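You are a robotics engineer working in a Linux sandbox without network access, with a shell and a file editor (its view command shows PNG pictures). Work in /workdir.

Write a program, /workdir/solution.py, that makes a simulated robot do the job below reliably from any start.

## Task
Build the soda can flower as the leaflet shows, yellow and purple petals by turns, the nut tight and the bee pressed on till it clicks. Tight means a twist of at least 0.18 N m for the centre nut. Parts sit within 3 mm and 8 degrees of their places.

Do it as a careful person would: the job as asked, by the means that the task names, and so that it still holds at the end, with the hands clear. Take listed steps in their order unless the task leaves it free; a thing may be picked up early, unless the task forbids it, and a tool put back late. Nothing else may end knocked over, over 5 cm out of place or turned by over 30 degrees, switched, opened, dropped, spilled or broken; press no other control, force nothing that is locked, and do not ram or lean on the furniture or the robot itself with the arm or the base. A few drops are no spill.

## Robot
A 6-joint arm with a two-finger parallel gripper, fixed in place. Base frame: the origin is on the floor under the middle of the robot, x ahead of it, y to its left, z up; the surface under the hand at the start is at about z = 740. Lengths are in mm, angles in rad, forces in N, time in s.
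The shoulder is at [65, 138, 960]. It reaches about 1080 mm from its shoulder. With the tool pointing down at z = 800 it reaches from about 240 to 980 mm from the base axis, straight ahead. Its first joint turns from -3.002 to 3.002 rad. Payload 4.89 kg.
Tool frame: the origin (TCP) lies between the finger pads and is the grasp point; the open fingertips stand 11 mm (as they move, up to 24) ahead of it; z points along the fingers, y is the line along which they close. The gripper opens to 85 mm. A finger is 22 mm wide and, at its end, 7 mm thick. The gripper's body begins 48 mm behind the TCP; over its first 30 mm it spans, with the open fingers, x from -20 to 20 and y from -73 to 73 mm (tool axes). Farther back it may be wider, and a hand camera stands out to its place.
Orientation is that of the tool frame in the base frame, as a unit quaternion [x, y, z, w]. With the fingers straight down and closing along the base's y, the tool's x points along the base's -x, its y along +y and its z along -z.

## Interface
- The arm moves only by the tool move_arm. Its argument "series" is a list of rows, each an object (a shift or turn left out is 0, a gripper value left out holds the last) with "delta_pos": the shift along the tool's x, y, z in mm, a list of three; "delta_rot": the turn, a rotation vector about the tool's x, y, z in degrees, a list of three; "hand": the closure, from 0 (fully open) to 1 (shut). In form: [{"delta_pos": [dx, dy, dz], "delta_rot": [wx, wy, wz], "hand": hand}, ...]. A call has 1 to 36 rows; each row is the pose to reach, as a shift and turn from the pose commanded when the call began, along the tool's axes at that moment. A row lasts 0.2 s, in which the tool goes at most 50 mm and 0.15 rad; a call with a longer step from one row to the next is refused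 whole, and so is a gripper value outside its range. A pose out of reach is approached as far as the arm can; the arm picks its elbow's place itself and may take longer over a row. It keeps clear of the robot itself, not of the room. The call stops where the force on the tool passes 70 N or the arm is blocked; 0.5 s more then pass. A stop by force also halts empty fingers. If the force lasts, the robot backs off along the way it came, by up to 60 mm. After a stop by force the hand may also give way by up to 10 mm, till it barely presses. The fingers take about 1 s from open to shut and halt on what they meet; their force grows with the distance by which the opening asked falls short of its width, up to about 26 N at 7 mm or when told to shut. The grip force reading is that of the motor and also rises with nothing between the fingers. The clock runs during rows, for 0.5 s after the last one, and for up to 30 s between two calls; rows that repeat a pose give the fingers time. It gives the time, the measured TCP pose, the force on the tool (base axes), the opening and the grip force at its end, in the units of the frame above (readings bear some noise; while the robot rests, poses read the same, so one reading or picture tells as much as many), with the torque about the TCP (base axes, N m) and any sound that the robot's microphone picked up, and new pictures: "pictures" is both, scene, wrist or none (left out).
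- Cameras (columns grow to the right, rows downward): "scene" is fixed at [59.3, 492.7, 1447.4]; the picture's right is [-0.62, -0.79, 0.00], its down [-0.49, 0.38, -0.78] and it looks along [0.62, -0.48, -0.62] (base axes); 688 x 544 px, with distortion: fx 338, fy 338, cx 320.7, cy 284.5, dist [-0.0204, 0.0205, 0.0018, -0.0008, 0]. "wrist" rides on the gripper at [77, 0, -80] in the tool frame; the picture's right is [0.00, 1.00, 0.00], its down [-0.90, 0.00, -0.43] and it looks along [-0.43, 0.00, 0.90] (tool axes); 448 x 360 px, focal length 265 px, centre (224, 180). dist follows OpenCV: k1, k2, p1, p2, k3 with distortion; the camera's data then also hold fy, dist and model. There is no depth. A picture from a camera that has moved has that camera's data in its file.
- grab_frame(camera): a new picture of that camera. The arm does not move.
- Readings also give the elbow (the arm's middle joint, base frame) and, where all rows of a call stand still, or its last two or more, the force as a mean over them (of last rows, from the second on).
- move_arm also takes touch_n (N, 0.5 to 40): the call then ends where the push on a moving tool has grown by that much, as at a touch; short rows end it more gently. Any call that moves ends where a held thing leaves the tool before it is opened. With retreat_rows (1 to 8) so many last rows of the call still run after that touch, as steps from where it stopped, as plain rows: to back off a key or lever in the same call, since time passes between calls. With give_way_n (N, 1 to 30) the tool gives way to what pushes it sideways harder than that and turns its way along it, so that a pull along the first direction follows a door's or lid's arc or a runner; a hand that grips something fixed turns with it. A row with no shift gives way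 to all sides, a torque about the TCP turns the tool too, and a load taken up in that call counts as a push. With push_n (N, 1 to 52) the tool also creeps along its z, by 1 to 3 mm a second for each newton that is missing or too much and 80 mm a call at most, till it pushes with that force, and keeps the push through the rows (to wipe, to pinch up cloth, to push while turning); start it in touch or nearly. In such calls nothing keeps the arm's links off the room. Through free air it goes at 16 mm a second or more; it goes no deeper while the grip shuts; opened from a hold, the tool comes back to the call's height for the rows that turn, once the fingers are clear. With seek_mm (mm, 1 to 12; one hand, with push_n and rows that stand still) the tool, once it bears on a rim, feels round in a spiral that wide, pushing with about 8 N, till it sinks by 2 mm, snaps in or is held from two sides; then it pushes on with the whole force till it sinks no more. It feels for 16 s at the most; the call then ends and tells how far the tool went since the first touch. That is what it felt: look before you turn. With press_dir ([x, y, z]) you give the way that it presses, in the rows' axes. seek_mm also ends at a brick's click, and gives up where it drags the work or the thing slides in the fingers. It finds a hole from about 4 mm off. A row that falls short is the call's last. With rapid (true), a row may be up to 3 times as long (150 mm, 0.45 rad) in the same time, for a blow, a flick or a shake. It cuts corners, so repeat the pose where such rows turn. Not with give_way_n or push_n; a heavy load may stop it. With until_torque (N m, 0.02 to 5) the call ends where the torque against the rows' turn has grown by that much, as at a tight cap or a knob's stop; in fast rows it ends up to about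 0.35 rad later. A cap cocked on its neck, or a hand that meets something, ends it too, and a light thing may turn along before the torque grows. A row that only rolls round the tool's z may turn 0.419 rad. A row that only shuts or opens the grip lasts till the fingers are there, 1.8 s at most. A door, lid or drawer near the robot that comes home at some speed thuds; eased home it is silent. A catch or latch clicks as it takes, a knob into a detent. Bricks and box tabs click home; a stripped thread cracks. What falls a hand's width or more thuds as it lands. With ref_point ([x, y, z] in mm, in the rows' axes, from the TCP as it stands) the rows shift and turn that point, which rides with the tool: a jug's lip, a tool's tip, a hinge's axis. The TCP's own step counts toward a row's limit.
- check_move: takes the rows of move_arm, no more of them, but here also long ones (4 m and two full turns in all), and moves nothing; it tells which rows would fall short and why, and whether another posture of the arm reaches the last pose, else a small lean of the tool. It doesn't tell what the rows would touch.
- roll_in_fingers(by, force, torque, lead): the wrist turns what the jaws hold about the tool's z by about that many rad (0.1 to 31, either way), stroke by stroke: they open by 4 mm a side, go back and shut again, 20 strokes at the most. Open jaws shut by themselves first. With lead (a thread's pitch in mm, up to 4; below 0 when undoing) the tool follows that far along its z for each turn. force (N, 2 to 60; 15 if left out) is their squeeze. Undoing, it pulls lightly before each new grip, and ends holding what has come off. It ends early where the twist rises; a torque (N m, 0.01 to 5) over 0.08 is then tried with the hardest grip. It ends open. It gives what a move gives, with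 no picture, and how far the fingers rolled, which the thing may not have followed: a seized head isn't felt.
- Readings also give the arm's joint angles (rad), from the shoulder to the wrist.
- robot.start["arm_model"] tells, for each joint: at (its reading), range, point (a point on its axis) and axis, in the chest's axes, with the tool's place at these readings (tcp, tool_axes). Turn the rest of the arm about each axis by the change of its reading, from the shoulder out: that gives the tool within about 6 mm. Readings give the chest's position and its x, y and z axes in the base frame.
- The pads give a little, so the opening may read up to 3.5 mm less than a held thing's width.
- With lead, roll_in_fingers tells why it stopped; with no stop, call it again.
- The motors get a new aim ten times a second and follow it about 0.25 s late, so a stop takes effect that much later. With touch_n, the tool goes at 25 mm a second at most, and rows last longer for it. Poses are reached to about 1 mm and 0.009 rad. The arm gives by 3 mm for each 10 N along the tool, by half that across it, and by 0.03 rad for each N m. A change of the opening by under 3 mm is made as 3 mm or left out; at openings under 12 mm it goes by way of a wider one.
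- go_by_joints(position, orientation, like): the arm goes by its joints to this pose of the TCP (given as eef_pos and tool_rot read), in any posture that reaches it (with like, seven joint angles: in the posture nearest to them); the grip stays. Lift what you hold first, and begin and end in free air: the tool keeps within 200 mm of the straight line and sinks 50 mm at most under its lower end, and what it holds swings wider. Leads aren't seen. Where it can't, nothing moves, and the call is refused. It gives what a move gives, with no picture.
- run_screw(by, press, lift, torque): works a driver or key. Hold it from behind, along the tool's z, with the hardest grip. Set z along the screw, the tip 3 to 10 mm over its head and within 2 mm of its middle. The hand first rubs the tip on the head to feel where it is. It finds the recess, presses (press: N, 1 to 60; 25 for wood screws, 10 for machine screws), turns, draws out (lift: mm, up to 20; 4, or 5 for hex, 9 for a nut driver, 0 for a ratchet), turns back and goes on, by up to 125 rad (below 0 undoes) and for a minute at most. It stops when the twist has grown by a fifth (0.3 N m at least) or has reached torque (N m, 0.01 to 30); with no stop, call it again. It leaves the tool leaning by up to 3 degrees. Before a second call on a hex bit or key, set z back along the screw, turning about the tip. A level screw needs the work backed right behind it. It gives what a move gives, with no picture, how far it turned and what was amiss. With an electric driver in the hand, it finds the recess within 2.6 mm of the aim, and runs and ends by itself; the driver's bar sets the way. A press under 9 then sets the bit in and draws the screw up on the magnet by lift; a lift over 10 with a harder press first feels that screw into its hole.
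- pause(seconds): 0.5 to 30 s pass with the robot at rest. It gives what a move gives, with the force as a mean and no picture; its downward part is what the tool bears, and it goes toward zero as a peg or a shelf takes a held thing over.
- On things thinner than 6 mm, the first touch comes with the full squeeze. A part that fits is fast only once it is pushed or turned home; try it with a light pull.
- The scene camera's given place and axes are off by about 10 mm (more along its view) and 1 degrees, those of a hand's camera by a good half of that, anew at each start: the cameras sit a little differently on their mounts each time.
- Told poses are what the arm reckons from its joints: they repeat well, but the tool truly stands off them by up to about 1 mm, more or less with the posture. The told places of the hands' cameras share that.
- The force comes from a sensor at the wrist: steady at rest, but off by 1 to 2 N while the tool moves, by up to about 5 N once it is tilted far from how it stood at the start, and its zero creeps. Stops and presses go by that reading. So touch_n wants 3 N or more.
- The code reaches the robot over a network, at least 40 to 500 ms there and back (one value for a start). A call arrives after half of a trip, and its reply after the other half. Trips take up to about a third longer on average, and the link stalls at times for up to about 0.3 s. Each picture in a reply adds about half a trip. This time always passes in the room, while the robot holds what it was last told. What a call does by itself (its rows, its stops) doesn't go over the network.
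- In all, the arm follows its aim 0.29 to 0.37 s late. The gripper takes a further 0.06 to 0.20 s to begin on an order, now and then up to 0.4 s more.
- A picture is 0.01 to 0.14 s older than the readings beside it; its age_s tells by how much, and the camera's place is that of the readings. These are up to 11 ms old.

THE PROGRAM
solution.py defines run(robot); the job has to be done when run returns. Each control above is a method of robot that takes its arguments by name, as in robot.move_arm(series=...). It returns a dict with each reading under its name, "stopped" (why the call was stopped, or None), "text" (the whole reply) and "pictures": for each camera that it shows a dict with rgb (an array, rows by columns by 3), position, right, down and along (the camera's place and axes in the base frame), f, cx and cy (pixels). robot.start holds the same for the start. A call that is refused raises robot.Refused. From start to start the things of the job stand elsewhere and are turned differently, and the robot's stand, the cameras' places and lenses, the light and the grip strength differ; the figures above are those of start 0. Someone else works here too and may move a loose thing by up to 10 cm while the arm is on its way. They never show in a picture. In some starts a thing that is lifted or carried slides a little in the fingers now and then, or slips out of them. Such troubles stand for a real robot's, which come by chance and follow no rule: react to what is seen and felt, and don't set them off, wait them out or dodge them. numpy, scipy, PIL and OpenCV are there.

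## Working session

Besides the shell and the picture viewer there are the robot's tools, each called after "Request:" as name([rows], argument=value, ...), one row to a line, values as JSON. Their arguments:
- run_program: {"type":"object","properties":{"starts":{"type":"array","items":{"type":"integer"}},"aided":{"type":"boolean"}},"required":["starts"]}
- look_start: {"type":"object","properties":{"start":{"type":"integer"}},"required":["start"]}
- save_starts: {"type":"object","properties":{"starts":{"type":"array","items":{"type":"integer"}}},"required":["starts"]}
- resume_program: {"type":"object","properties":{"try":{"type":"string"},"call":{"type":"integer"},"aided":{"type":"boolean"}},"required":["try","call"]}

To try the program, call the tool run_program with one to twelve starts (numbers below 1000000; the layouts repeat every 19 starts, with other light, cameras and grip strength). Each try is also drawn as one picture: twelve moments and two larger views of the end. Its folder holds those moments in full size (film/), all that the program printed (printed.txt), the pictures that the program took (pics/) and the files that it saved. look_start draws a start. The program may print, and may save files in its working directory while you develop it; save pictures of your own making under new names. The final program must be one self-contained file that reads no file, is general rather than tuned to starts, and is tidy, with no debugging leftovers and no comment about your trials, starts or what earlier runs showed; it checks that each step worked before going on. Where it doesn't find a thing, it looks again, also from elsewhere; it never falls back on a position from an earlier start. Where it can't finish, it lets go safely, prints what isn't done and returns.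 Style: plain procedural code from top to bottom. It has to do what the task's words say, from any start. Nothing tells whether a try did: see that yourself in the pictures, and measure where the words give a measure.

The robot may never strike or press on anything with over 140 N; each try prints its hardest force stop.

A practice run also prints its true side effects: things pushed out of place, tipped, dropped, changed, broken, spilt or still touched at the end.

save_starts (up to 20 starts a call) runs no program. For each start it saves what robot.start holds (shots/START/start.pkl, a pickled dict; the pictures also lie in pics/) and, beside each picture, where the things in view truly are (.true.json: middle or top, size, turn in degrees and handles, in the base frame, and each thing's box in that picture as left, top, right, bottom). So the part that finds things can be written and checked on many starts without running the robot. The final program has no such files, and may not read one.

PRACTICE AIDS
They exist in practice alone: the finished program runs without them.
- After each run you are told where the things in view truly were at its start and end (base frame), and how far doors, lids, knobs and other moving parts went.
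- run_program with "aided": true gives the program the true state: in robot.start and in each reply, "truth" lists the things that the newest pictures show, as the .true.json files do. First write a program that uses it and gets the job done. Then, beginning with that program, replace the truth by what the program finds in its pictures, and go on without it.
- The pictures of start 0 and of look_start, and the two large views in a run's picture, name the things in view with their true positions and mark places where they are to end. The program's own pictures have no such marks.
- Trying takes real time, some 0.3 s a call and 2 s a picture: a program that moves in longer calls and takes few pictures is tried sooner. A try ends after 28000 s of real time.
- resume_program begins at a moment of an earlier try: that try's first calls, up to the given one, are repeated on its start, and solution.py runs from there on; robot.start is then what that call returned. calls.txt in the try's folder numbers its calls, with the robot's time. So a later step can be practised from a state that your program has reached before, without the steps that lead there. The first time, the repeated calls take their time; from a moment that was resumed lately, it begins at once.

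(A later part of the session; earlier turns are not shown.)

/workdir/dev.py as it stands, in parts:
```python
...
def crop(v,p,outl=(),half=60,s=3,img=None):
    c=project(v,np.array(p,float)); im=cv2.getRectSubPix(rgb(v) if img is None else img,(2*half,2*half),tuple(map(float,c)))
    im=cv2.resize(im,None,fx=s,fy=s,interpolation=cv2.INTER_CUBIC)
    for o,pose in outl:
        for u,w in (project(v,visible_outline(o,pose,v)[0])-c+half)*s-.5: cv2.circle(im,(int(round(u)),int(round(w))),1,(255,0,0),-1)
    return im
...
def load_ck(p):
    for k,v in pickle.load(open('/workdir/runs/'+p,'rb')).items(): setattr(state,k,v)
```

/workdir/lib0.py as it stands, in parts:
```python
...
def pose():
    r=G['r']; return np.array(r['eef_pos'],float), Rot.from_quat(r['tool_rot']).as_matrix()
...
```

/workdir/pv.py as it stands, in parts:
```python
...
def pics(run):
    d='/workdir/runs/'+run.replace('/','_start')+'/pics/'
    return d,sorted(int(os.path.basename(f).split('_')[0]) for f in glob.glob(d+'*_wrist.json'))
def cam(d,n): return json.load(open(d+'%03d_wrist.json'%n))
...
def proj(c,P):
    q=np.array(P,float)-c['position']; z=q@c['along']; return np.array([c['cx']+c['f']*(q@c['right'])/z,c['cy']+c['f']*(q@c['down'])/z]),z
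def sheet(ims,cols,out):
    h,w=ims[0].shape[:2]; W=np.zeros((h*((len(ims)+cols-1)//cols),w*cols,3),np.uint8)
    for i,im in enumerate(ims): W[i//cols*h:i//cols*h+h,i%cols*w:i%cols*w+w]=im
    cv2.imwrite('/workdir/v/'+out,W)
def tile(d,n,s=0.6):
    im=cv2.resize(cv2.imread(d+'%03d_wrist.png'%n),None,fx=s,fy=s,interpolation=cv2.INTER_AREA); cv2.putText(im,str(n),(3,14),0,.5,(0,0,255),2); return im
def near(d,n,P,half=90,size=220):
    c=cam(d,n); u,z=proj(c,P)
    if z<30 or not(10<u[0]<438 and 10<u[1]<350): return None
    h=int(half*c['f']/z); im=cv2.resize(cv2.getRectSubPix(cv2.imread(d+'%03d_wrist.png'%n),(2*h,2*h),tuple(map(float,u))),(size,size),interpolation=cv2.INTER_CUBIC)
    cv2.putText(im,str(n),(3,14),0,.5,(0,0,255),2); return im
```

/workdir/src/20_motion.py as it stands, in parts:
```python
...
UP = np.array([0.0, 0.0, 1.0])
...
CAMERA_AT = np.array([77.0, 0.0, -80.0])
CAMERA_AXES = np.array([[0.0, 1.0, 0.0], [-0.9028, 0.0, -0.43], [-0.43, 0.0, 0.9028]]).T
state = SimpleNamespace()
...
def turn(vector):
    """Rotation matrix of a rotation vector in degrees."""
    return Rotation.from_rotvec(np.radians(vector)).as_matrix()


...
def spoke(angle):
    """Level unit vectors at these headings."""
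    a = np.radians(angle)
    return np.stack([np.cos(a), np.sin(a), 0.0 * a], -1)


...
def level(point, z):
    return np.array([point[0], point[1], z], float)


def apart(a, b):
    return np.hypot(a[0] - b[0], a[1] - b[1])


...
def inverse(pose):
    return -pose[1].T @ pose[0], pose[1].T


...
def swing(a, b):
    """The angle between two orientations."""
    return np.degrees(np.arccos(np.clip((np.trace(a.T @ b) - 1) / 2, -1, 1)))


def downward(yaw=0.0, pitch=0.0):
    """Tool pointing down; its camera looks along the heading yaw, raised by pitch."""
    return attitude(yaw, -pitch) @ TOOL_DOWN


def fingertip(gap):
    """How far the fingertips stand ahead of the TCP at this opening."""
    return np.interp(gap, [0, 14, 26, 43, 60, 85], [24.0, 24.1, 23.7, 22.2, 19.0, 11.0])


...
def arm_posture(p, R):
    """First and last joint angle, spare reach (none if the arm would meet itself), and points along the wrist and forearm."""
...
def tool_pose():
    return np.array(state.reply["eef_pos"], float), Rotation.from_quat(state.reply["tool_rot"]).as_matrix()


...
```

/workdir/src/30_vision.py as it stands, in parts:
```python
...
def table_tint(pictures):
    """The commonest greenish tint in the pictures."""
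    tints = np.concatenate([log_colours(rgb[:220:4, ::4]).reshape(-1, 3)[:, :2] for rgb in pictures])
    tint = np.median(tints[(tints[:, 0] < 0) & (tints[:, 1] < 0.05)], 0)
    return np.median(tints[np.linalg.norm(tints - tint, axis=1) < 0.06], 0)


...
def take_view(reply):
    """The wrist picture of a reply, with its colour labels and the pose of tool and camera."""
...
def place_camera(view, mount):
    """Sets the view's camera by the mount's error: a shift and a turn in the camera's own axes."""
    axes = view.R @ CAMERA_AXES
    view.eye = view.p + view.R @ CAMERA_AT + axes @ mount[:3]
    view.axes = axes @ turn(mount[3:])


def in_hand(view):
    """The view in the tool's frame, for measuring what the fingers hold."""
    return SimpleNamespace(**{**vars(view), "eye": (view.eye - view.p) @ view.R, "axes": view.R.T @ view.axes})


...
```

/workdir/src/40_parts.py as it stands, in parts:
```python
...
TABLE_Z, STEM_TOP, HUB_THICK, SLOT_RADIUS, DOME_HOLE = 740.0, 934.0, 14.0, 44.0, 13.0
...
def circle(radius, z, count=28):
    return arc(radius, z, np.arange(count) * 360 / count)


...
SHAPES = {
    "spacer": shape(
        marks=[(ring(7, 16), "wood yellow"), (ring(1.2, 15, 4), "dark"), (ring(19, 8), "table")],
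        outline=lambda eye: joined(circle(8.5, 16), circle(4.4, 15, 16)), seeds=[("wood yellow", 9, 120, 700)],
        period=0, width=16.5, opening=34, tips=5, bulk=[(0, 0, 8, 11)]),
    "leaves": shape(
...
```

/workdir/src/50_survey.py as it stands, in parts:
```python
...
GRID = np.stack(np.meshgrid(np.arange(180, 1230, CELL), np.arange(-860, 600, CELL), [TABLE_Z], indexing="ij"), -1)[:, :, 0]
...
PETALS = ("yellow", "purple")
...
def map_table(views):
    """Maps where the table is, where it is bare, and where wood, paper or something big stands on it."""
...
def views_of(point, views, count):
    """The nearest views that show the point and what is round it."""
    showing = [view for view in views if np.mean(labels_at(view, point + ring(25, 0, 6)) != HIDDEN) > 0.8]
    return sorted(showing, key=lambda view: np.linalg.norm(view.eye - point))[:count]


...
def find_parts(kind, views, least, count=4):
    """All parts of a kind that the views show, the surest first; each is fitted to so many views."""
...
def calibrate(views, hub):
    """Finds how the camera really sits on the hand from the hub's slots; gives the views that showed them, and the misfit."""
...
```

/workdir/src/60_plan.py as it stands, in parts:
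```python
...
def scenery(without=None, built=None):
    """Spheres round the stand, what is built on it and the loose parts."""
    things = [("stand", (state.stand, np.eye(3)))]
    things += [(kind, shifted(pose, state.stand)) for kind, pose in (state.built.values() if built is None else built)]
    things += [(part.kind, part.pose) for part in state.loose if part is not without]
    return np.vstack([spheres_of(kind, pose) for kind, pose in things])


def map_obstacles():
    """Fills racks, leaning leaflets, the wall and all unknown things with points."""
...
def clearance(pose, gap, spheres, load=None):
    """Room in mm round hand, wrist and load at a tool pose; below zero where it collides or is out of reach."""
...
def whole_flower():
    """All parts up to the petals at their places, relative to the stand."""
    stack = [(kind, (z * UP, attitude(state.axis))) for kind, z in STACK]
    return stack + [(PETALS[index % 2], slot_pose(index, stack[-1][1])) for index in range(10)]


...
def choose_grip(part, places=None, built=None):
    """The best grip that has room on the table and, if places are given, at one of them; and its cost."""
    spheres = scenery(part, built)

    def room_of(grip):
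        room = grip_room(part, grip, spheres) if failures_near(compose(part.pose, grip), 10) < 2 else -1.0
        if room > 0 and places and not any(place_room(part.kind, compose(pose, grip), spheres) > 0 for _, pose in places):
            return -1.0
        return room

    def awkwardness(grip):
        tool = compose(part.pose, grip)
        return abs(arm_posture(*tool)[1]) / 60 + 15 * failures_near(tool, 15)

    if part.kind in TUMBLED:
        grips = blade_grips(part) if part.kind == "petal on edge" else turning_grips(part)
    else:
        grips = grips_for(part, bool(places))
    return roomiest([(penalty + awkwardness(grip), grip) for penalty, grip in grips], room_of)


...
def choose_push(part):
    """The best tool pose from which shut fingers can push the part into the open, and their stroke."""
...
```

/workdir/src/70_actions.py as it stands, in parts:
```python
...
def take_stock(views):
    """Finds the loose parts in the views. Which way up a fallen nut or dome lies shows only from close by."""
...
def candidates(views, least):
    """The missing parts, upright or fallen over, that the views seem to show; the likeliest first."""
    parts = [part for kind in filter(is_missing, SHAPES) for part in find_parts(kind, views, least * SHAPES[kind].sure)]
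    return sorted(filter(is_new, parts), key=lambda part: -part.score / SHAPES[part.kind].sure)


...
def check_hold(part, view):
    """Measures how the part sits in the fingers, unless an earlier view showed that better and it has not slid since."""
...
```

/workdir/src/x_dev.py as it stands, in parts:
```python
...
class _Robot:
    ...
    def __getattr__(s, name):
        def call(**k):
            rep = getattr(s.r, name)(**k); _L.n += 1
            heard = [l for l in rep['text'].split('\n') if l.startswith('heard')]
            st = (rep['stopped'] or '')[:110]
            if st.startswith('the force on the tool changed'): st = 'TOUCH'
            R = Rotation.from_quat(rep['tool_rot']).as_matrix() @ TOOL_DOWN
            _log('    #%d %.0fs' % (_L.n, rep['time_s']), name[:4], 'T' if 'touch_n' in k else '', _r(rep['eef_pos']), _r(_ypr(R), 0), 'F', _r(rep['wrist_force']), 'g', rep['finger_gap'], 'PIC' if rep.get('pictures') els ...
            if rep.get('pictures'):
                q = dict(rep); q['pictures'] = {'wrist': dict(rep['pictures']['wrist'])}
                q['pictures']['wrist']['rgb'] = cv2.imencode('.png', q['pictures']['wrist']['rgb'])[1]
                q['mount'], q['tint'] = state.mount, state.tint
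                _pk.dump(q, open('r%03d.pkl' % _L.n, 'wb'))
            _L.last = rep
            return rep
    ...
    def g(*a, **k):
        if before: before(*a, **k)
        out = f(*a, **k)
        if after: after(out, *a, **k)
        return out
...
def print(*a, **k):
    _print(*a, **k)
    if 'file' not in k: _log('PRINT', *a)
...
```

View /workdir/v/a.png

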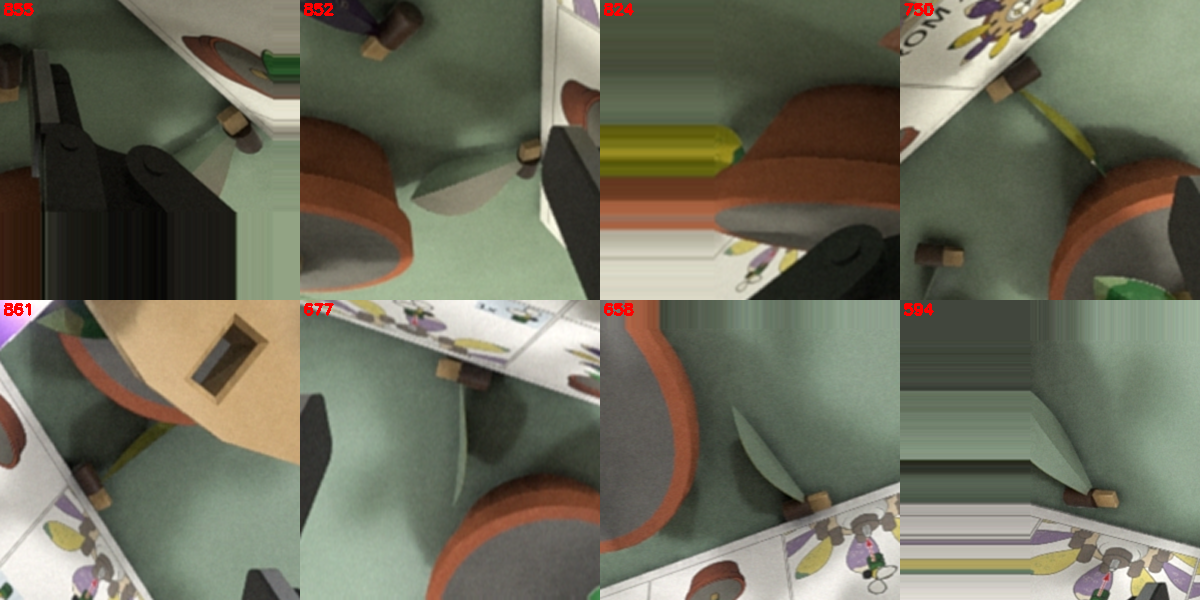

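```bash
cd /workdir; cat t102.py | head -40; cat > t201.py <<'E'
from dev import *
import glob,os
for d in sorted(glob.glob('runs/068_start*')+glob.glob('runs/069_start*'),key=lambda d:int(d.split('start')[1])%19):
    ck=sorted(glob.glob(d+'/ck*.pkl'),key=lambda f:int(f.split('ck')[-1][:-4]))
    if not ck: continue
    load_ck(ck[0][5:]); s=int(d.split('start')[1])
    dist,i=state.obstacles.query(level(state.stand,750)); 
    pts=state.obstacles.data; tall=pts[(pts[:,2]>795)&(pts[:,2]<805)]
    k=np.linalg.norm(tall[:,:2]-state.stand[:2],axis=1).argmin()
    print(s%19,s,state.stand.round(),'nearest low',round(dist),pts[i].round(),'tall',tall[k].round(),round(apart(tall[k],state.stand)),'axis',round(state.axis))
E
python3 t201.py
```

```text
from dev import *
def load_ck(p):
    for k,v in pickle.load(open('runs/'+p,'rb')).items(): setattr(state,k,v)
def draw(marks=(),box=(250,1150,-700,480),s=1.0,name='v/a.png'):
    x0,x1,y0,y1=box; im=np.full((int((x1-x0)*s),int((y1-y0)*s),3),255,np.uint8)
    px=lambda p:(int((y1-p[1])*s),int((x1-p[0])*s))
    for p in GRID[state.table.bare]: cv2.circle(im,px(p),int(3*s)+1,(200,235,200),-1)
    P=state.obstacles.data; P=P[np.argsort(P[:,2])]
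    for p in P: c=int(np.clip((p[2]-740)/280,0,1)*255); cv2.circle(im,px(p),int(3*s),(255-c,80,c),-1)
    for q in scenery(): cv2.circle(im,px(q),int(q[3]*s),(0,0,0),1)
    for p,r in marks: cv2.circle(im,px(p),int(r*s),(0,140,255),1)
    cv2.imwrite(name,im); return im
if __name__=='__main__':
    load_ck('068_start78/ck776.pkl')
    part=[p for p in state.loose if p.kind in TUMBLED][0]
    print(part.pose[0],state.stand)
    state.reply={'finger_gap':85}
    tool,stroke=choose_push(part); print(tool[0],Rotation.from_matrix(tool[1]@TOOL_DOWN).as_euler('ZYX',degrees=True),stroke)
    p,R=pose_of(np.array([857.3,-65.9,917.7]),[-120,-34,2]); R=R@TOOL_DOWN
    print(clearance((p,R),0,scenery()),clearance((p,R),85,scenery()),arm_posture(p,R))
    b=hand_spheres(0)
    draw([(p+R@q[:3],q[3]) for q in b]+[(q,60) for q in arm_posture(p,R)[3]],s=0.7)
0 76 [643.  -9. 740.] nearest low 115 [642. 106. 750.] tall [828.  -8. 805.] 185 axis 4
0 95 [643.  -9. 740.] nearest low 115 [642. 106. 750.] tall [822.  -8. 805.] 179 axis 4
1 77 [756.  23. 740.] nearest low 137 [762. 160. 750.] tall [930.  22. 805.] 174 axis 9
1 96 [756.  24. 740.] nearest low 136 [762. 160. 750.] tall [924.  22. 805.] 168 axis 9
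2 78 [ 770. -179.  740.] nearest low 184 [ 954. -176.  750.] tall [ 984. -176.  805.] 214 axis -7
2 97 [ 770. -179.  740.] nearest low 178 [ 948. -176.  750.] tall [ 978. -176.  805.] 208 axis -7
3 79 [694. -49. 740.] nearest low 146 [840. -50. 750.] tall [870. -50. 805.] 176 axis 1
3 98 [695. -50. 740.] nearest low 139 [834. -50. 750.] tall [864. -50. 805.] 169 axis 1
4 80 [ 691. -144.  740.] nearest low 101 [ 792. -146.  750.] tall [ 822. -146.  805.] 131 axis -7
4 99 [ 693. -144.  740.] nearest low 93 [ 786. -146.  750.] tall [ 816. -146.  805.] 123 axis -7
5 81 [745. -55. 740.] nearest low 101 [846. -56. 750.] tall [876. -56. 805.] 131 axis 2
6 82 [ 647. -179.  740.] nearest low 137 [ 780. -146.  750.] tall [ 810. -146.  805.] 167 axis -12
7 83 [ 662. -135.  740.] nearest low 166 [714.  22. 750.] tall [ 876. -128.  805.] 214 axis -7
8 84 [ 656. -152.  740.] nearest low 106 [ 762. -152.  750.] tall [ 792. -152.  805.] 136 axis -9
9 85 [ 590. -205.  740.] nearest low 155 [ 744. -182.  750.] tall [ 774. -182.  805.] 185 axis -17
10 86 [ 854. -118.  740.] nearest low 82 [ 936. -122.  750.] tall [ 966. -122.  805.] 112 axis 0
11 87 [475. -98. 740.] nearest low 118 [504.  16. 750.] tall [810. -98. 805.] 335 axis -13
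12 88 [812. -29. 740.] nearest low 77 [888. -26. 750.] tall [918. -26. 805.] 107 axis 8
13 89 [592. -91. 740.] nearest low 164 [648.  64. 750.] tall [810. -92. 805.] 218 axis -6
14 90 [645. -33. 740.] nearest low 195 [840. -32. 750.] tall [870. -32. 805.] 225 axis 2
15 91 [768. -92. 740.] nearest low 114 [882. -92. 750.] tall [912. -92. 805.] 144 axis 0
16 92 [ 619. -228.  740.] nearest low 185 [ 804. -230.  750.] tall [ 834. -230.  805.] 215 axis -17
17 93 [ 761. -118.  740.] nearest low 133 [ 894. -116.  750.] tall [ 924. -116.  805.] 163 axis -2
18 94 [626. -18. 740.] nearest low 166 [624. 148. 750.] tall [900. -20. 805.] 274 axis 5
```

```bash
cd /workdir; cat > t202.py <<'E'
from dev import *
import glob,os
def first_ck(s,run):
    d=f'runs/{run}_start{s}'; ck=sorted(glob.glob(d+'/ck*.pkl'),key=lambda f:int(f.split('ck')[-1][:-4])); load_ck(ck[0][5:])
def full():
    state.built={i:e for i,e in enumerate(whole_flower())}; state.loose=[]; state.failed=[]; state.reply={'finger_gap':85}
def foot_x():
    pts=state.obstacles.data; tall=pts[(pts[:,2]>795)&(pts[:,2]<805)]
    return tall[np.linalg.norm(tall[:,:2]-state.stand[:2],axis=1).argmin()][0]-30
if __name__=='__main__':
  Rs=[(lean,side,yaw,turn(lean*spoke(side+90))@downward(yaw+side)) for lean in (20,28,35,42,48,57,65) for side in range(0,360,15) for yaw in range(0,360,30)]
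  for s,run in ((96,'069'),(99,'069'),(88,'069')):
    first_ck(s,run); full(); fx=foot_x(); st=state.stand.copy()
    for shift in (0,40):
        state.stand=st-[shift,0,0]; sp=scenery(); print('start',s,'foot',fx,'stand',state.stand)
        for dy in (-60,-30,0,30,60):
            row=[]
            for dx in (5,12,20,30,40):
                P=np.array([fx-dx,st[1]+dy,740.]); best=(-99,)
                for lean,side,yaw,R in Rs:
                    tool=P+(3+11*np.sin(np.radians(lean)))*UP-fingertip(0)*R[:,2],R
                    c=clearance(tool,0,sp)
                    if c>best[0]: best=(c,lean,side,yaw)
                row.append('%5.1f %s'%(best[0],str(best[1:]).replace(' ','').ljust(13)))
            print(dy,*row,flush=True)
E
time python3 t202.py
```

```text
start 96 foot 894.0 stand [756.13761411  23.91954738 740.        ]
-60  13.1 (48,225,330)   15.2 (28,255,90)    16.3 (35,255,90)    16.3 (35,255,90)    16.3 (35,270,90)  
-30  10.3 (57,240,330)   10.6 (57,240,330)   15.1 (35,270,90)    16.3 (35,270,90)    16.3 (35,285,90)  
0   3.6 (57,240,330)    6.2 (35,270,90)    11.7 (42,270,90)    13.0 (42,270,90)    11.6 (42,270,90)  
30   0.2 (20,90,270)     2.3 (42,270,90)     2.8 (42,270,90)     5.4 (28,75,270)     7.2 (35,75,270)  
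60   1.1 (57,135,0)      4.0 (65,120,330)    8.5 (20,90,270)    10.8 (20,75,270)    14.1 (28,75,270)  
start 96 foot 894.0 stand [716.13761411  23.91954738 740.        ]
-60  13.0 (57,225,0)     15.2 (28,255,90)    16.3 (35,255,90)    16.3 (35,255,90)    16.3 (35,255,90)  
-30  12.8 (57,225,0)     11.7 (42,255,120)   15.1 (35,270,90)    16.3 (35,270,90)    16.3 (35,270,90)  
0   4.4 (65,225,0)      7.6 (28,255,120)   13.3 (28,270,90)    15.9 (35,270,90)    16.3 (35,285,90)  
30   2.4 (28,255,60)     6.6 (20,90,270)    13.8 (20,90,270)    15.4 (20,90,270)    15.4 (20,75,270)  
60   1.2 (28,255,60)     5.1 (35,270,60)     9.9 (28,270,60)    15.4 (20,90,270)    15.5 (28,90,270)  
start 99 foot 786.0 stand [ 692.56257937 -143.8383139   740.        ]
-60   6.3 (48,240,120)   12.7 (42,240,90)    14.0 (42,255,120)   16.3 (35,270,90)    14.0 (42,270,60)  
-30   1.5 (42,255,120)    6.8 (42,255,90)     8.1 (42,270,90)     3.1 (48,270,60)    -2.4 (65,270,0)   
0  -3.0 (48,255,90)    -1.8 (48,270,90)     0.3 (57,270,60)    -8.5 (42,300,240)  -29.7 (65,45,0)    
30   0.4 (57,105,300)    0.4 (57,105,300)    0.4 (57,105,240)    2.1 (35,75,300)    -8.1 (35,75,30)   
60   6.6 (48,135,60)    10.2 (48,135,60)    10.2 (48,135,60)    10.2 (48,135,120)   10.6 (57,105,30)  
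start 99 foot 786.0 stand [ 652.56257937 -143.8383139   740.        ]
-60   8.9 (57,210,330)   11.2 (48,240,330)   16.3 (35,255,90)    16.3 (35,255,90)    16.3 (35,255,90)  
-30   1.5 (35,255,120)    9.7 (42,255,90)    13.0 (42,255,90)    13.0 (42,255,90)    14.7 (35,285,90)  
0   0.4 (57,255,60)     3.1 (35,270,90)     8.0 (42,270,90)     7.9 (42,270,90)     6.4 (48,270,90)  
30   5.0 (57,135,30)     3.0 (57,135,30)     3.3 (48,270,90)     6.4 (48,270,90)     6.4 (28,60,270)  
60   2.8 (57,135,0)      6.0 (28,90,270)    10.6 (57,120,30)    12.9 (20,75,270)    16.1 (28,75,270)  
start 88 foot 888.0 stand [811.52835976 -28.55442251 740.        ]
-60  12.9 (42,240,240)   14.6 (35,270,90)    14.8 (35,285,240)   13.1 (42,270,210)   10.7 (65,270,0)   
-30   2.1 (48,255,240)    4.0 (48,270,60)     1.0 (65,270,0)    -24.1 (48,285,330)  -34.7 (57,285,0)   
0  -0.5 (57,270,60)   -11.2 (57,270,210)  -23.4 (20,345,120)  -43.5 (20,75,150)   -42.7 (57,105,0)   
30   0.4 (57,120,300)   -1.5 (57,120,300)   -5.1 (35,75,300)   -23.0 (42,60,60)    -34.7 (57,75,0)    
60   0.4 (57,120,240)    6.3 (28,90,270)     6.0 (48,135,90)     6.5 (28,75,300)     4.7 (35,75,270)  
start 88 foot 888.0 stand [771.52835976 -28.55442251 740.        ]
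-60  13.9 (42,240,210)   16.3 (35,255,90)    16.3 (35,270,90)    16.3 (35,270,90)    16.3 (35,270,90)  
-30   6.6 (48,240,300)   10.2 (48,240,240)   11.8 (42,270,90)    16.3 (35,285,90)    14.0 (42,285,240) 
0   0.8 (48,270,60)     6.1 (42,270,90)    11.8 (42,270,90)     8.3 (48,285,60)     8.3 (48,285,60)  
30   0.4 (57,120,60)     0.4 (57,120,60)     3.3 (48,270,90)     3.6 (35,75,270)     4.9 (35,75,300)  
60   3.2 (57,150,30)     6.4 (28,90,270)     8.1 (28,90,270)    10.8 (28,75,270)    14.8 (28,75,270)  
real	1m2.206s
user	1m2.018s
sys	0m0.058s
```

```bash
cd /workdir; cat > t203.py <<'E'
from pv import *
ims=[]
d,N=pics('077/116'); got=[]; P=(796,-123,915)
for n in N[::-1]:
    c=cam(d,n); u,z=proj(c,P)
    if 100<z<230:
        im=near(d,n,P,half=80,size=300)
        if im is not None and all(np.linalg.norm(np.array(c['position'])-g)>60 for g in got): got.append(np.array(c['position'])); ims.append(im)
    if len(got)==4: break
while len(ims)%4: ims.append(np.zeros((300,300,3),np.uint8))
d,N=pics('077/113'); P=(790,365,750); print(N[:45])
for n in N:
    if 15<n<75:
        c=cam(d,n); u,z=proj(c,P)
        if 80<z<330:
            im=near(d,n,P,half=110,size=300)
            if im is not None: ims.append(im)
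ims=ims[:16]
sheet(ims,4,'a.png')
E
python3 t203.py; sed -n 20,75p runs/077_start113/calls.txt | cut -c1-170
```

```text
[0, 3, 5, 6, 7, 9, 10, 11, 13, 14, 15, 17, 18, 19, 21, 22, 24, 26, 27, 29, 33, 34, 36, 46, 47, 57, 58, 67, 68, 70, 71, 72, 83, 84, 86, 87, 89, 100, 101, 102, 103, 106, 108, 119, 120]
20 53.2 s move_arm
21 70.9 s move_arm
22 79.2 s move_arm
23 80.7 s move_arm
24 86.5 s move_arm
25 90.7 s move_arm
26 98.1 s move_arm
27 102.2 s move_arm
28 105.4 s move_arm
29 106.6 s move_arm
30 108.5 s move_arm
31 116.7 s move_arm
32 118.4 s move_arm
33 120.9 s move_arm
34 131.2 s move_arm
35 135.2 s move_arm
36 138.3 s move_arm
37 139.5 s move_arm
38 141.3 s move_arm
39 149.6 s move_arm
40 151.9 s move_arm
41 157.9 s move_arm
42 166.4 s move_arm
43 170.4 s move_arm
44 175.1 s move_arm
45 176.3 s move_arm
46 178.1 s move_arm
47 185.6 s move_arm
48 190.3 s move_arm
49 196.1 s move_arm
50 199.9 s move_arm
51 209.7 s move_arm
52 212.5 s move_arm
53 213.9 s move_arm
54 215.8 s move_arm
55 217.2 s move_arm
56 221.0 s move_arm
57 222.3 s move_arm
58 224.1 s move_arm
59 226.0 s move_arm
60 228.1 s move_arm
61 233.9 s move_arm
62 237.0 s move_arm
63 243.1 s move_arm
64 244.6 s move_arm
65 246.0 s move_arm
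66 247.9 s move_arm
67 250.0 s move_arm
68 251.9 s move_arm
69 253.3 s move_arm
70 258.5 s move_arm
71 259.9 s move_arm
72 261.7 s move_arm
73 263.1 s move_arm
74 265.2 s move_arm
75 270.2 s move_arm
```

View /workdir/v/a.png

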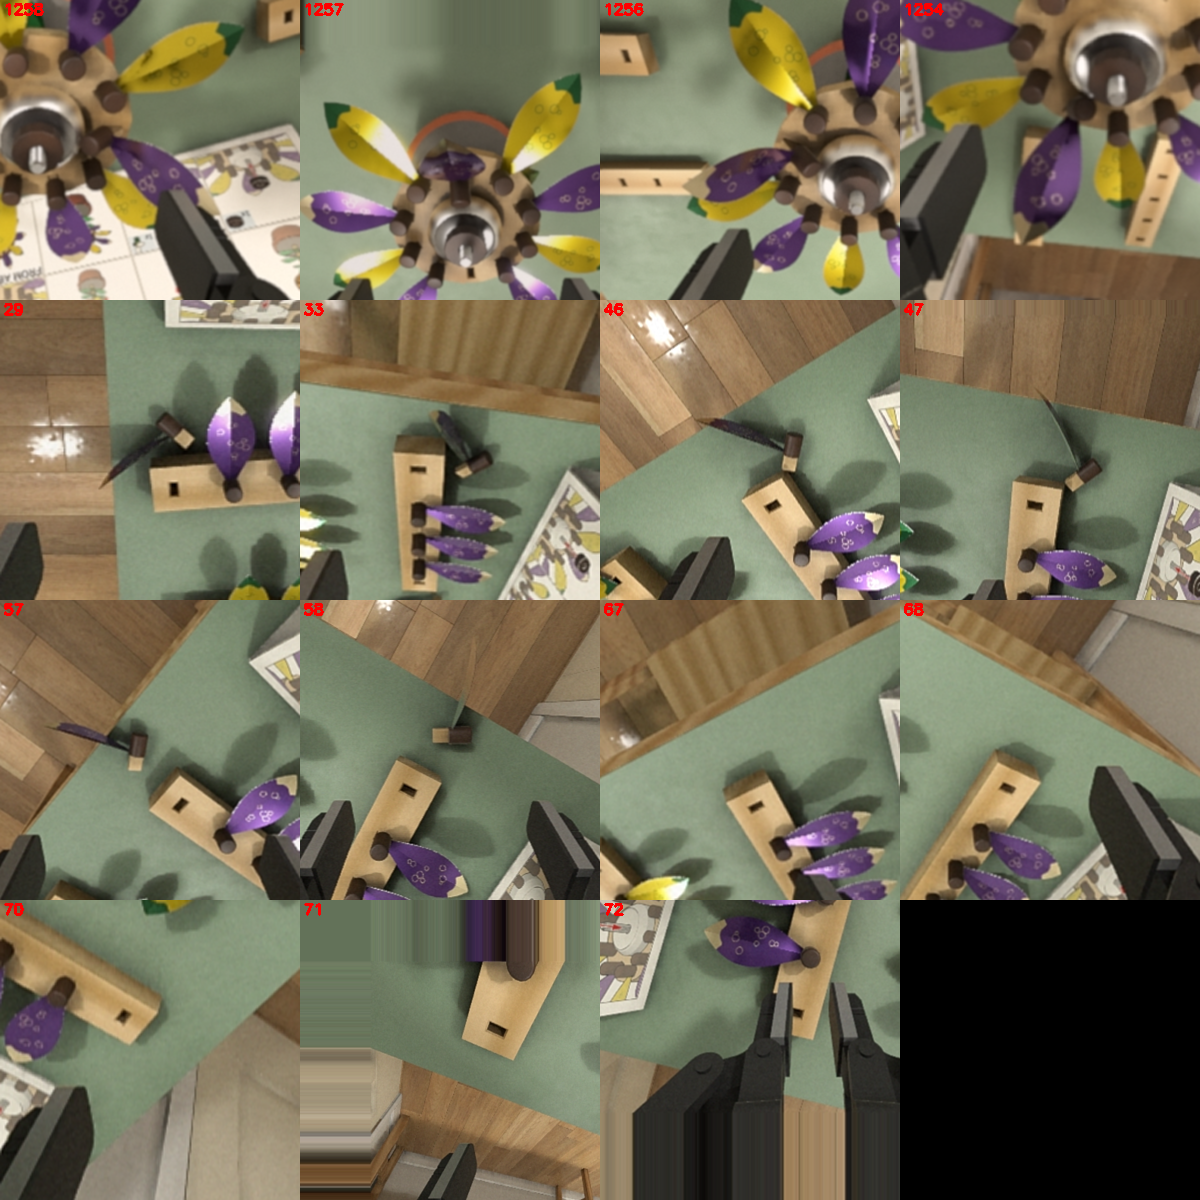

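```bash
cd /workdir; sed -n 1,110p src/30_vision.py; cat runs/077_start113/pics/003_wrist.json
```

```text
# ---------------------------------------------------------------- pictures

# Colours as (log red/green, log blue/green, log green), each relative to the table top.
PALETTE = {
    "table": [(0.0, 0.0, 0.1), (0.0, -0.01, -0.35), (0.01, -0.01, -0.8)],
    "white": [(0.11, 0.11, 0.3)],
    "grey": [(0.125, 0.08, -0.15), (0.12, 0.08, -0.5)],
    "wood": [(0.25, -0.17, 0.15), (0.17, -0.06, 0.25), (0.31, -0.33, -0.3), (0.2, -0.42, -0.45)],
    "yellow": [(0.2, -1.2, -0.1), (0.13, -0.62, 0.25)],
    "green": [(-0.62, -0.46, -0.2), (-0.4, -0.25, -0.9), (-0.3, -0.27, 0.0)],
    "purple": [(0.45, 0.65, -0.85), (0.3, 0.42, 0.0)],
    "brown": [(0.35, 0.0, -0.85), (0.25, 0.05, -0.7), (0.26, -0.05, -1.2)],
    "clay": [(0.62, -0.3, -0.2)],
    "black": [(0.12, 0.08, -1.55)],
}
FLAGS = {name: 1 << index for index, name in enumerate([*PALETTE, "dark", "hidden"])}
HIDDEN = FLAGS["hidden"]


def log_colours(rgb):
    red, green, blue = cv2.split(np.log(rgb.astype(np.float32) + 12))
    return cv2.merge([red - green, blue - green, green])


def table_tint(pictures):
    """The commonest greenish tint in the pictures."""
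    tints = np.concatenate([log_colours(rgb[:220:4, ::4]).reshape(-1, 3)[:, :2] for rgb in pictures])
    tint = np.median(tints[(tints[:, 0] < 0) & (tints[:, 1] < 0.05)], 0)
    return np.median(tints[np.linalg.norm(tints - tint, axis=1) < 0.06], 0)


def colour_labels(rgb):
    """Flags each pixel with its nearest colour, and as dark where it is darker than all round it."""
    colours = log_colours(cv2.GaussianBlur(rgb, (0, 0), 0.6))
    colours[..., :2] -= state.tint
    table = np.hypot(colours[..., 0], colours[..., 1]) < 0.06
    colours[..., 2] -= np.percentile(colours[table, 2], 60) if table.sum() > 500 else np.log(170)
    scale = np.float32([1.0, 0.6, 0.25])
    samples = np.float32([sample for name in PALETTE for sample in PALETTE[name]]) * scale
    owner = np.uint16([FLAGS[name] for name in PALETTE for _ in PALETTE[name]])
    nearness = (colours * scale).reshape(-1, 3) @ samples.T - (samples ** 2).sum(1) / 2
    light = cv2.GaussianBlur(rgb.max(2), (0, 0), 0.6)
    dark = light < 0.68 * cv2.morphologyEx(light, cv2.MORPH_CLOSE, disc(13))
    return owner[nearness.argmax(1)].reshape(rgb.shape[:2]) | np.uint16(FLAGS["dark"]) * dark


def take_view(reply):
    """The wrist picture of a reply, with its colour labels and the pose of tool and camera."""
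    picture = reply["pictures"]["wrist"]
    told = np.column_stack([picture["right"], picture["down"], picture["along"]])
    view = SimpleNamespace(p=np.array(reply["eef_pos"], float), R=Rotation.from_matrix(told @ CAMERA_AXES.T).as_matrix(),
                           gap=reply["finger_gap"], f=picture["f"], middle=np.array([picture["cx"], picture["cy"]]),
                           smooth=cv2.GaussianBlur(picture["rgb"].astype(np.float32), (0, 0), 0.7),
                           labels=colour_labels(picture["rgb"]))
    place_camera(view, state.mount)
    half, tip = view.gap / 2, fingertip(view.gap)
    for side in (-1, 1):
        corners = [(x, side * y, z) for x in (-12, 12) for y, z in
                   [(half - 0.7, tip + 1), (half + 8.5, tip + 1), (half + 20, tip - 50), (half - 0.7, tip - 50)]]
        pixels = np.round(project(view, view.p + np.array(corners) @ view.R.T)).astype(np.int32)
        cv2.fillConvexPoly(view.labels, cv2.convexHull(pixels), HIDDEN)
    view.labels[[0, -1]] = view.labels[:, [0, -1]] = HIDDEN
    return view


def place_camera(view, mount):
    """Sets the view's camera by the mount's error: a shift and a turn in the camera's own axes."""
    axes = view.R @ CAMERA_AXES
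    view.eye = view.p + view.R @ CAMERA_AT + axes @ mount[:3]
    view.axes = axes @ turn(mount[3:])


def in_hand(view):
    """The view in the tool's frame, for measuring what the fingers hold."""
    return SimpleNamespace(**{**vars(view), "eye": (view.eye - view.p) @ view.R, "axes": view.R.T @ view.axes})


def without_wood(view):
    """The view with the colour of wood taken out, so that light and shade on wood make no edges."""
    wooden = among(view.labels, "wood")
    wood = unit(np.median(view.smooth[wooden], 0)) if wooden.any() else np.zeros(3)
    return SimpleNamespace(**{**vars(view), "smooth": np.float32(view.smooth - (view.smooth @ wood)[..., None] * wood)})


def project(view, points):
    local = (points - view.eye) @ view.axes
    return view.middle + view.f * local[..., :2] / np.maximum(local[..., 2:], 1.0)


def on_level(view, pixels, z):
    """Where the lines of sight through these pixels meet the height z."""
    rays = np.insert((pixels - view.middle) / view.f, 2, 1.0, axis=-1) @ view.axes.T
    return view.eye + rays * (z - view.eye[2]) / np.minimum(rays[..., 2:], -0.05)


def labels_at(view, points):
    pixels = (project(view, points) + 0.5).astype(np.int32)
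    rows, columns = view.labels.shape
    return view.labels[pixels[..., 1].clip(0, rows - 1), pixels[..., 0].clip(0, columns - 1)]


def among(labels, names):
    return labels & sum(FLAGS[name] for name in names.split()) > 0


def disc(radius):
    return cv2.getStructuringElement(cv2.MORPH_ELLIPSE, (2 * radius + 1, 2 * radius + 1))


def blobs(view, names, z, least, most):
{"position": [408.9, 281.5, 1129.4], "right": [-0.0017, 1.0, 0.0007], "down": [0.9721, 0.0015, 0.2344], "along": [0.2344, 0.001, -0.9721], "f": 264.7, "cx": 224.0, "cy": 180.0, "age_s": 0.094}
```

```bash
cd /workdir; cat > cv.py <<'E'
from dev import *
import pv
def reply_of(d,n,gap=85):
    c=pv.cam(d,n); c['rgb']=cv2.imread(d+'%03d_wrist.png'%n)[:,:,::-1].copy()
    told=np.column_stack([c['right'],c['down'],c['along']]); R=Rotation.from_matrix(told@CAMERA_AXES.T).as_matrix()
    return {'pictures':{'wrist':c},'eef_pos':np.array(c['position'])-R@CAMERA_AT,'finger_gap':gap,'tool_rot':Rotation.from_matrix(R).as_quat()}
def bearings(run):
    d,N=pv.pics(run); N=[n for n in N if n>0]; R=[reply_of(d,n) for n in N[:18]]
    state.shoulder=np.array([60,0,960.]); state.mount=np.zeros(6); state.built={}; state.loose=[]; state.load=None; state.failed=[]; state.fallen=set(); state.shifts=0
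    state.tint=table_tint([r['pictures']['wrist']['rgb'] for r in R[:10]]); V=[take_view(r) for r in R]; views,close=V[:15],V[15:]
    state.reply=R[-1]; state.aim=tool_pose()
    for calibrated in (False,True):
        map_table(views); stands,hubs=(find_parts(kind,views,0.3,4 if calibrated else 1) for kind in ('stand','hub'))
        state.stand=level(stands[0].pose[0],TABLE_Z); take_stock(views); map_obstacles()
        if not calibrated:
            for _ in range(3): calibrate(close+views_of(hubs[0].pose[0]+14*UP,views,5),hubs[0])
            for v in views: place_camera(v,state.mount)
    state.axis=arm_posture(state.stand+200*UP,downward())[0]+18
    return d,N,views
def draw(marks=(),box=(150,1200,-880,620),s=0.7):
    x0,x1,y0,y1=box; im=np.full((int((x1-x0)*s),int((y1-y0)*s),3),255,np.uint8)
    px=lambda p:(int((y1-p[1])*s),int((x1-p[0])*s))
    for p in GRID[state.table.top]: cv2.circle(im,px(p),int(3*s)+1,(220,220,220),-1)
    for p in GRID[state.table.big]: cv2.circle(im,px(p),int(3*s)+1,(150,200,250),-1)
    for p in GRID[state.table.bare]: cv2.circle(im,px(p),int(3*s)+1,(200,235,200),-1)
    P=state.obstacles.data; P=P[np.argsort(P[:,2])]
    for p in P: c=int(np.clip((p[2]-740)/280,0,1)*255); cv2.circle(im,px(p),max(1,int(2*s)),(255-c,80,c),-1)
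    for q in scenery(): cv2.circle(im,px(q),int(q[3]*s),(0,0,0),1)
    for p,r in marks: cv2.circle(im,px(p),int(r*s),(0,140,255),2)
    return im
def save_ck(name): pickle.dump({k:v for k,v in vars(state).items() if k!='robot'},open('/workdir/runs/'+name,'wb'))
E
cat > t204.py <<'E'
from cv import *
d,N,views=bearings('077/113'); print(N[18:26]); print([(p.kind,p.pose[0].round()) for p in state.loose if p.kind in PETALS])
V=[take_view(reply_of(d,n)) for n in N[18:]  if n<40]
for n in ((29,33),(46,47),(57,58)):
    vs=[take_view(reply_of(d,k)) for k in n]
    c=candidates(vs,0.6); print(n,[(p.kind,p.pose[0].round(),round(p.score,2)) for p in c])
    if n[0]==29: state.loose+=c[:1]; map_obstacles(); save_ck('c113.pkl'); cv2.imwrite('v/a.png',draw(box=(600,1000,150,520),s=2.2)); state.loose.pop()
    if c:
        p=c[0]; state.loose.append(p); print(' grip',choose_grip(p)[1]); p.kind='petal on edge'; print(' pinch',choose_grip(p)[1]); t,s=choose_push(p); print(' push',t[0].round(),s.round()); state.loose.pop()
E
time python3 t204.py
```

```text
[29, 33, 34, 36, 46, 47, 57, 58]
[('yellow', array([565., 363., 752.])), ('yellow', array([627., 249., 761.])), ('yellow', array([625., 291., 761.])), ('yellow', array([544., 192., 753.])), ('yellow', array([629., 207., 760.])), ('purple', array([771., 268., 760.])), ('purple', array([767., 310., 761.])), ('purple', array([775., 227., 760.])), ('purple', array([801., 120., 753.]))]
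(29, 33) [('petal on its side', array([804., 350., 747.]), np.float64(0.75))]
 grip 2.517701929844118
 pinch 6.207731480680055
 push [792. 415. 767.] [  9. -51.   0.]
(46, 47) [('petal on its side', array([810., 351., 747.]), np.float64(0.77)), ('purple', array([779., 200., 760.]), np.float64(0.93)), ('overturned petal', array([771., 154., 757.]), np.float64(0.37))]
 grip 2.516651974499916
 pinch 6.210331944247489
 push [834. 342. 767.] [-110.   40.    0.]
(57, 58) [('petal on its side', array([779., 374., 746.]), np.float64(0.71))]
 grip 10.061836287374607
 pinch 1.4284744440871444
 push [805. 387. 769.] [-122.    0.    0.]
real	0m14.651s
user	0m15.723s
sys	0m0.381s
```

View /workdir/v/a.png

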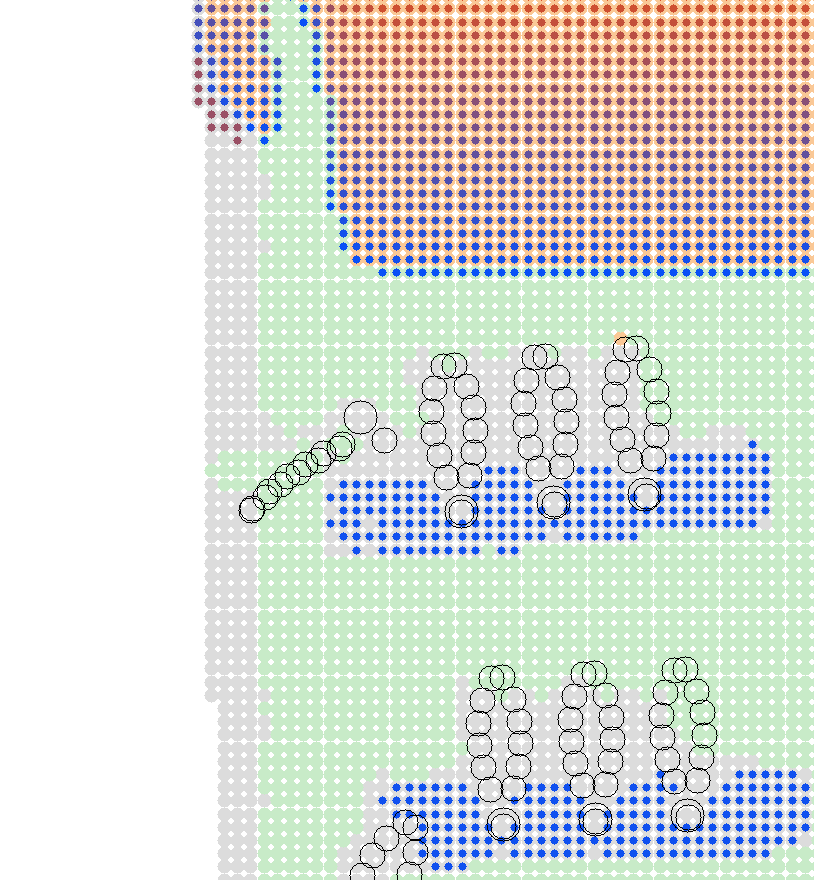

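```bash
cd /workdir; grep -n "rng\|random" src/[0-9]*.py | head; cat > t205.py <<'E'
from cv import *
ims=[]
for s in (112,115):
    d,N,views=bearings(f'077/{s}'); save_ck(f'c{s}.pkl'); marks=[]
    for n in N[30:]:
        c=pv.cam(d,n); P=pv.aim(c,750); dist=np.linalg.norm(P-c['position'])
        if dist<235 and n>(320 if s==112 else 760): marks.append((P,8))
    ims.append(draw(marks,s=0.55))
cv2.imwrite('v/a.png',np.vstack(ims))
E
time python3 t205.py
```

```text
src/30_vision.py:145:    random = np.random.default_rng(0)
src/30_vision.py:147:        steps = random.normal(size=(tries, 6)) * spread * share
real	0m10.877s
user	0m12.271s
sys	0m0.351s
```

View /workdir/v/a.png

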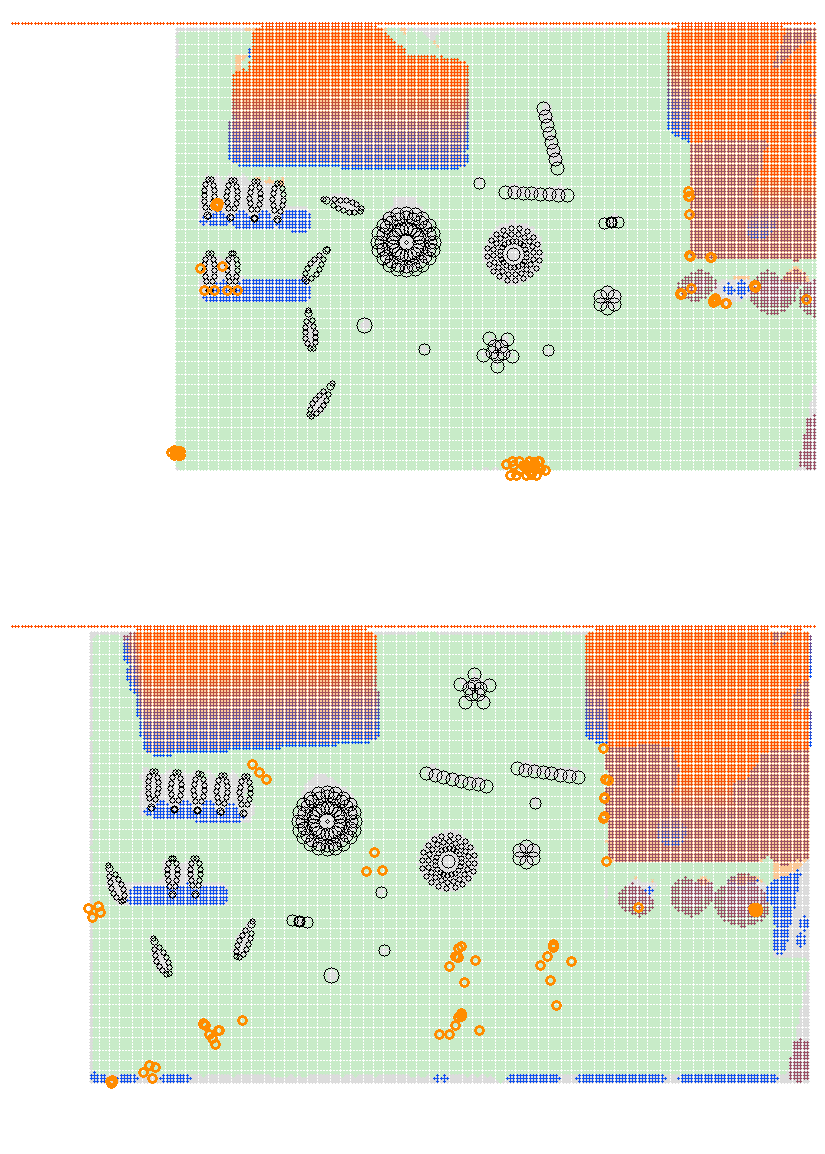

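```bash
cd /workdir; sed -n 1,91p src/x_dev.py | grep -n "held\|check_hold" ; grep -h -A4 "held before" runs/069_start9[0-9]/log.txt | head -24; cat > t206.py <<'E'
from cv import *
d,N,views=bearings('077/122')
print([n for n in N if 30<n<150])
ims=[]
for n in N:
    if 30<n<140:
        r=reply_of(d,n,16.5); p=r['eef_pos']
        if apart(p,state.stand)<70 and 950<p[2]<1000:
            v=take_view(r); sh=SHAPES['spacer']; g=inverse(((5-(-fingertip(16.5)))*UP,downward(0)))
            part=SimpleNamespace(kind='spacer',gripped=g,held=g,clearness=0.0); check_hold(part,v)
            print(n,p.round(),round(part.clearness,2),part.held[0].round(1),round(swing(part.held[1],g[1]),1))
            ims.append(crop(in_hand(v),g[0]+[0,0,-8],[(sh.outline,part.held)],half=50,s=3)[:,:,::-1])
pv.sheet(ims,4,'a.png')
E
python3 t206.py
```

```text
55:for _n in ('find_parts', 'calibrate', 'track_hub', 'check_hold', 'tab_offset'): _wrap(_n, _q(1), _q(-1))
59:_wrap('check_hold', lambda part, v: setattr(_L, 'best', 0) or part.clearness == 0.3 and _log('  held before', _ps((part.gripped[0], TOOL_DOWN @ part.gripped[1]))), lambda out, part, v: _log('  held after ', _ps((part.held[0], TOOL_DOWN @ part.held[1])), '%.2f %.2f' % (_L.best, part.clearness)))
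67:_wrap('touch_stem', after=lambda out, *a: _log('  touched %.2f' % out, 'predicted %.2f' % (STEM_TOP - (state.aim[1] @ (state.load.held[0] + state.load.held[1] @ TAB_END))[2])))
  held before (-0.2 0.0 29.0)(35.7 -0.1 0.1)
  held after  (-0.6 -0.0 29.0)(35.7 0.2 0.3) 0.58 0.58
   fit73 share 0.50 (644.9 -32.5 739.9)(-0.0 0.0 0.0) moved (-0.5 0.2 -0.1) (0.0 0.0 -0.0)
  track True (644.9 -32.5 740.0) 
   fit74 share 0.87 (644.9 -32.6 740.0)(-0.0 0.0 0.0) moved (0.0 -0.0 -0.0) (0.0 0.0 -0.0)
--
  held before (-0.4 0.0 28.3)(179.8 0.3 0.2)
  held after  (-0.4 0.0 28.1)(175.6 0.5 0.2) 0.82 0.82
   fit79 share 0.53 (643.7 -33.0 740.0)(0.0 -0.0 0.0) moved (-1.2 -0.4 -0.0) (0.0 -0.0 0.0)
  track True (643.7 -33.0 740.0) 
   fit80 share 0.61 (644.3 -33.0 740.0)(-0.0 0.0 0.0) moved (0.6 -0.0 0.0) (0.0 0.0 -0.0)
--
  held before (-0.0 0.0 28.7)(24.2 0.0 0.0)
  held after  (0.0 0.0 28.7)(24.2 0.2 0.1) 0.65 0.58
   fit85 share 0.54 (644.2 -32.4 739.9)(-0.0 0.0 0.0) moved (0.5 0.6 -0.1) (0.0 0.0 -0.0)
  track True (644.2 -32.4 740.0) 
   fit86 share 0.78 (644.3 -32.4 740.0)(-0.0 0.0 0.0) moved (0.1 -0.0 -0.0) (0.0 0.0 -0.0)
--
  held before (1.6 0.0 28.6)(179.9 -10.0 0.0)
  held after  (1.5 -0.0 28.8)(-180.0 -10.2 0.0) 0.86 0.86
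   fit91 share 0.51 (644.1 -32.9 739.9)(-0.0 0.0 -0.0) moved (-0.2 -0.6 -0.1) (-0.0 0.0 -0.0)
  track True (644.1 -32.9 740.0) 
   fit92 share 0.91 (644.3 -33.1 740.0)(-0.0 0.0 0.0) moved (0.3 -0.2 -0.0) (0.0 0.0 -0.0)
--
[31, 34, 42, 57, 58, 61, 69, 80, 81, 84, 91, 100, 101, 103, 111, 119, 120, 122, 129, 138, 140, 141, 144, 146, 147, 148, 149]
42 [ 692. -164.  986.] 0.74 [ 0.2 -0.1 29.2] 0.6
57 [ 654. -150.  968.] 0.48 [-0.2 -0.  33.4] 0.2
69 [ 716. -159.  983.] 0.7 [-1.3 -0.  33.2] 0.0
80 [ 654. -150.  968.] 0.5 [-0.4  0.  29. ] 0.1
91 [ 690. -165.  985.] 0.72 [-0.8 -0.  29. ] 0.6
100 [ 653. -150.  968.] 0.5 [-0.3  0.1 31.5] 0.3
111 [ 715. -160.  984.] 0.56 [ 0.4  0.1 31.5] 0.4
119 [ 654. -150.  969.] 0.59 [-0.6  0.1 35.5] 0.3
129 [ 691. -165.  985.] 0.88 [-1.  -0.1 33.3] 0.4
138 [ 653. -150.  968.] 0.47 [-0.5 -0.1 31.5] 0.3
```

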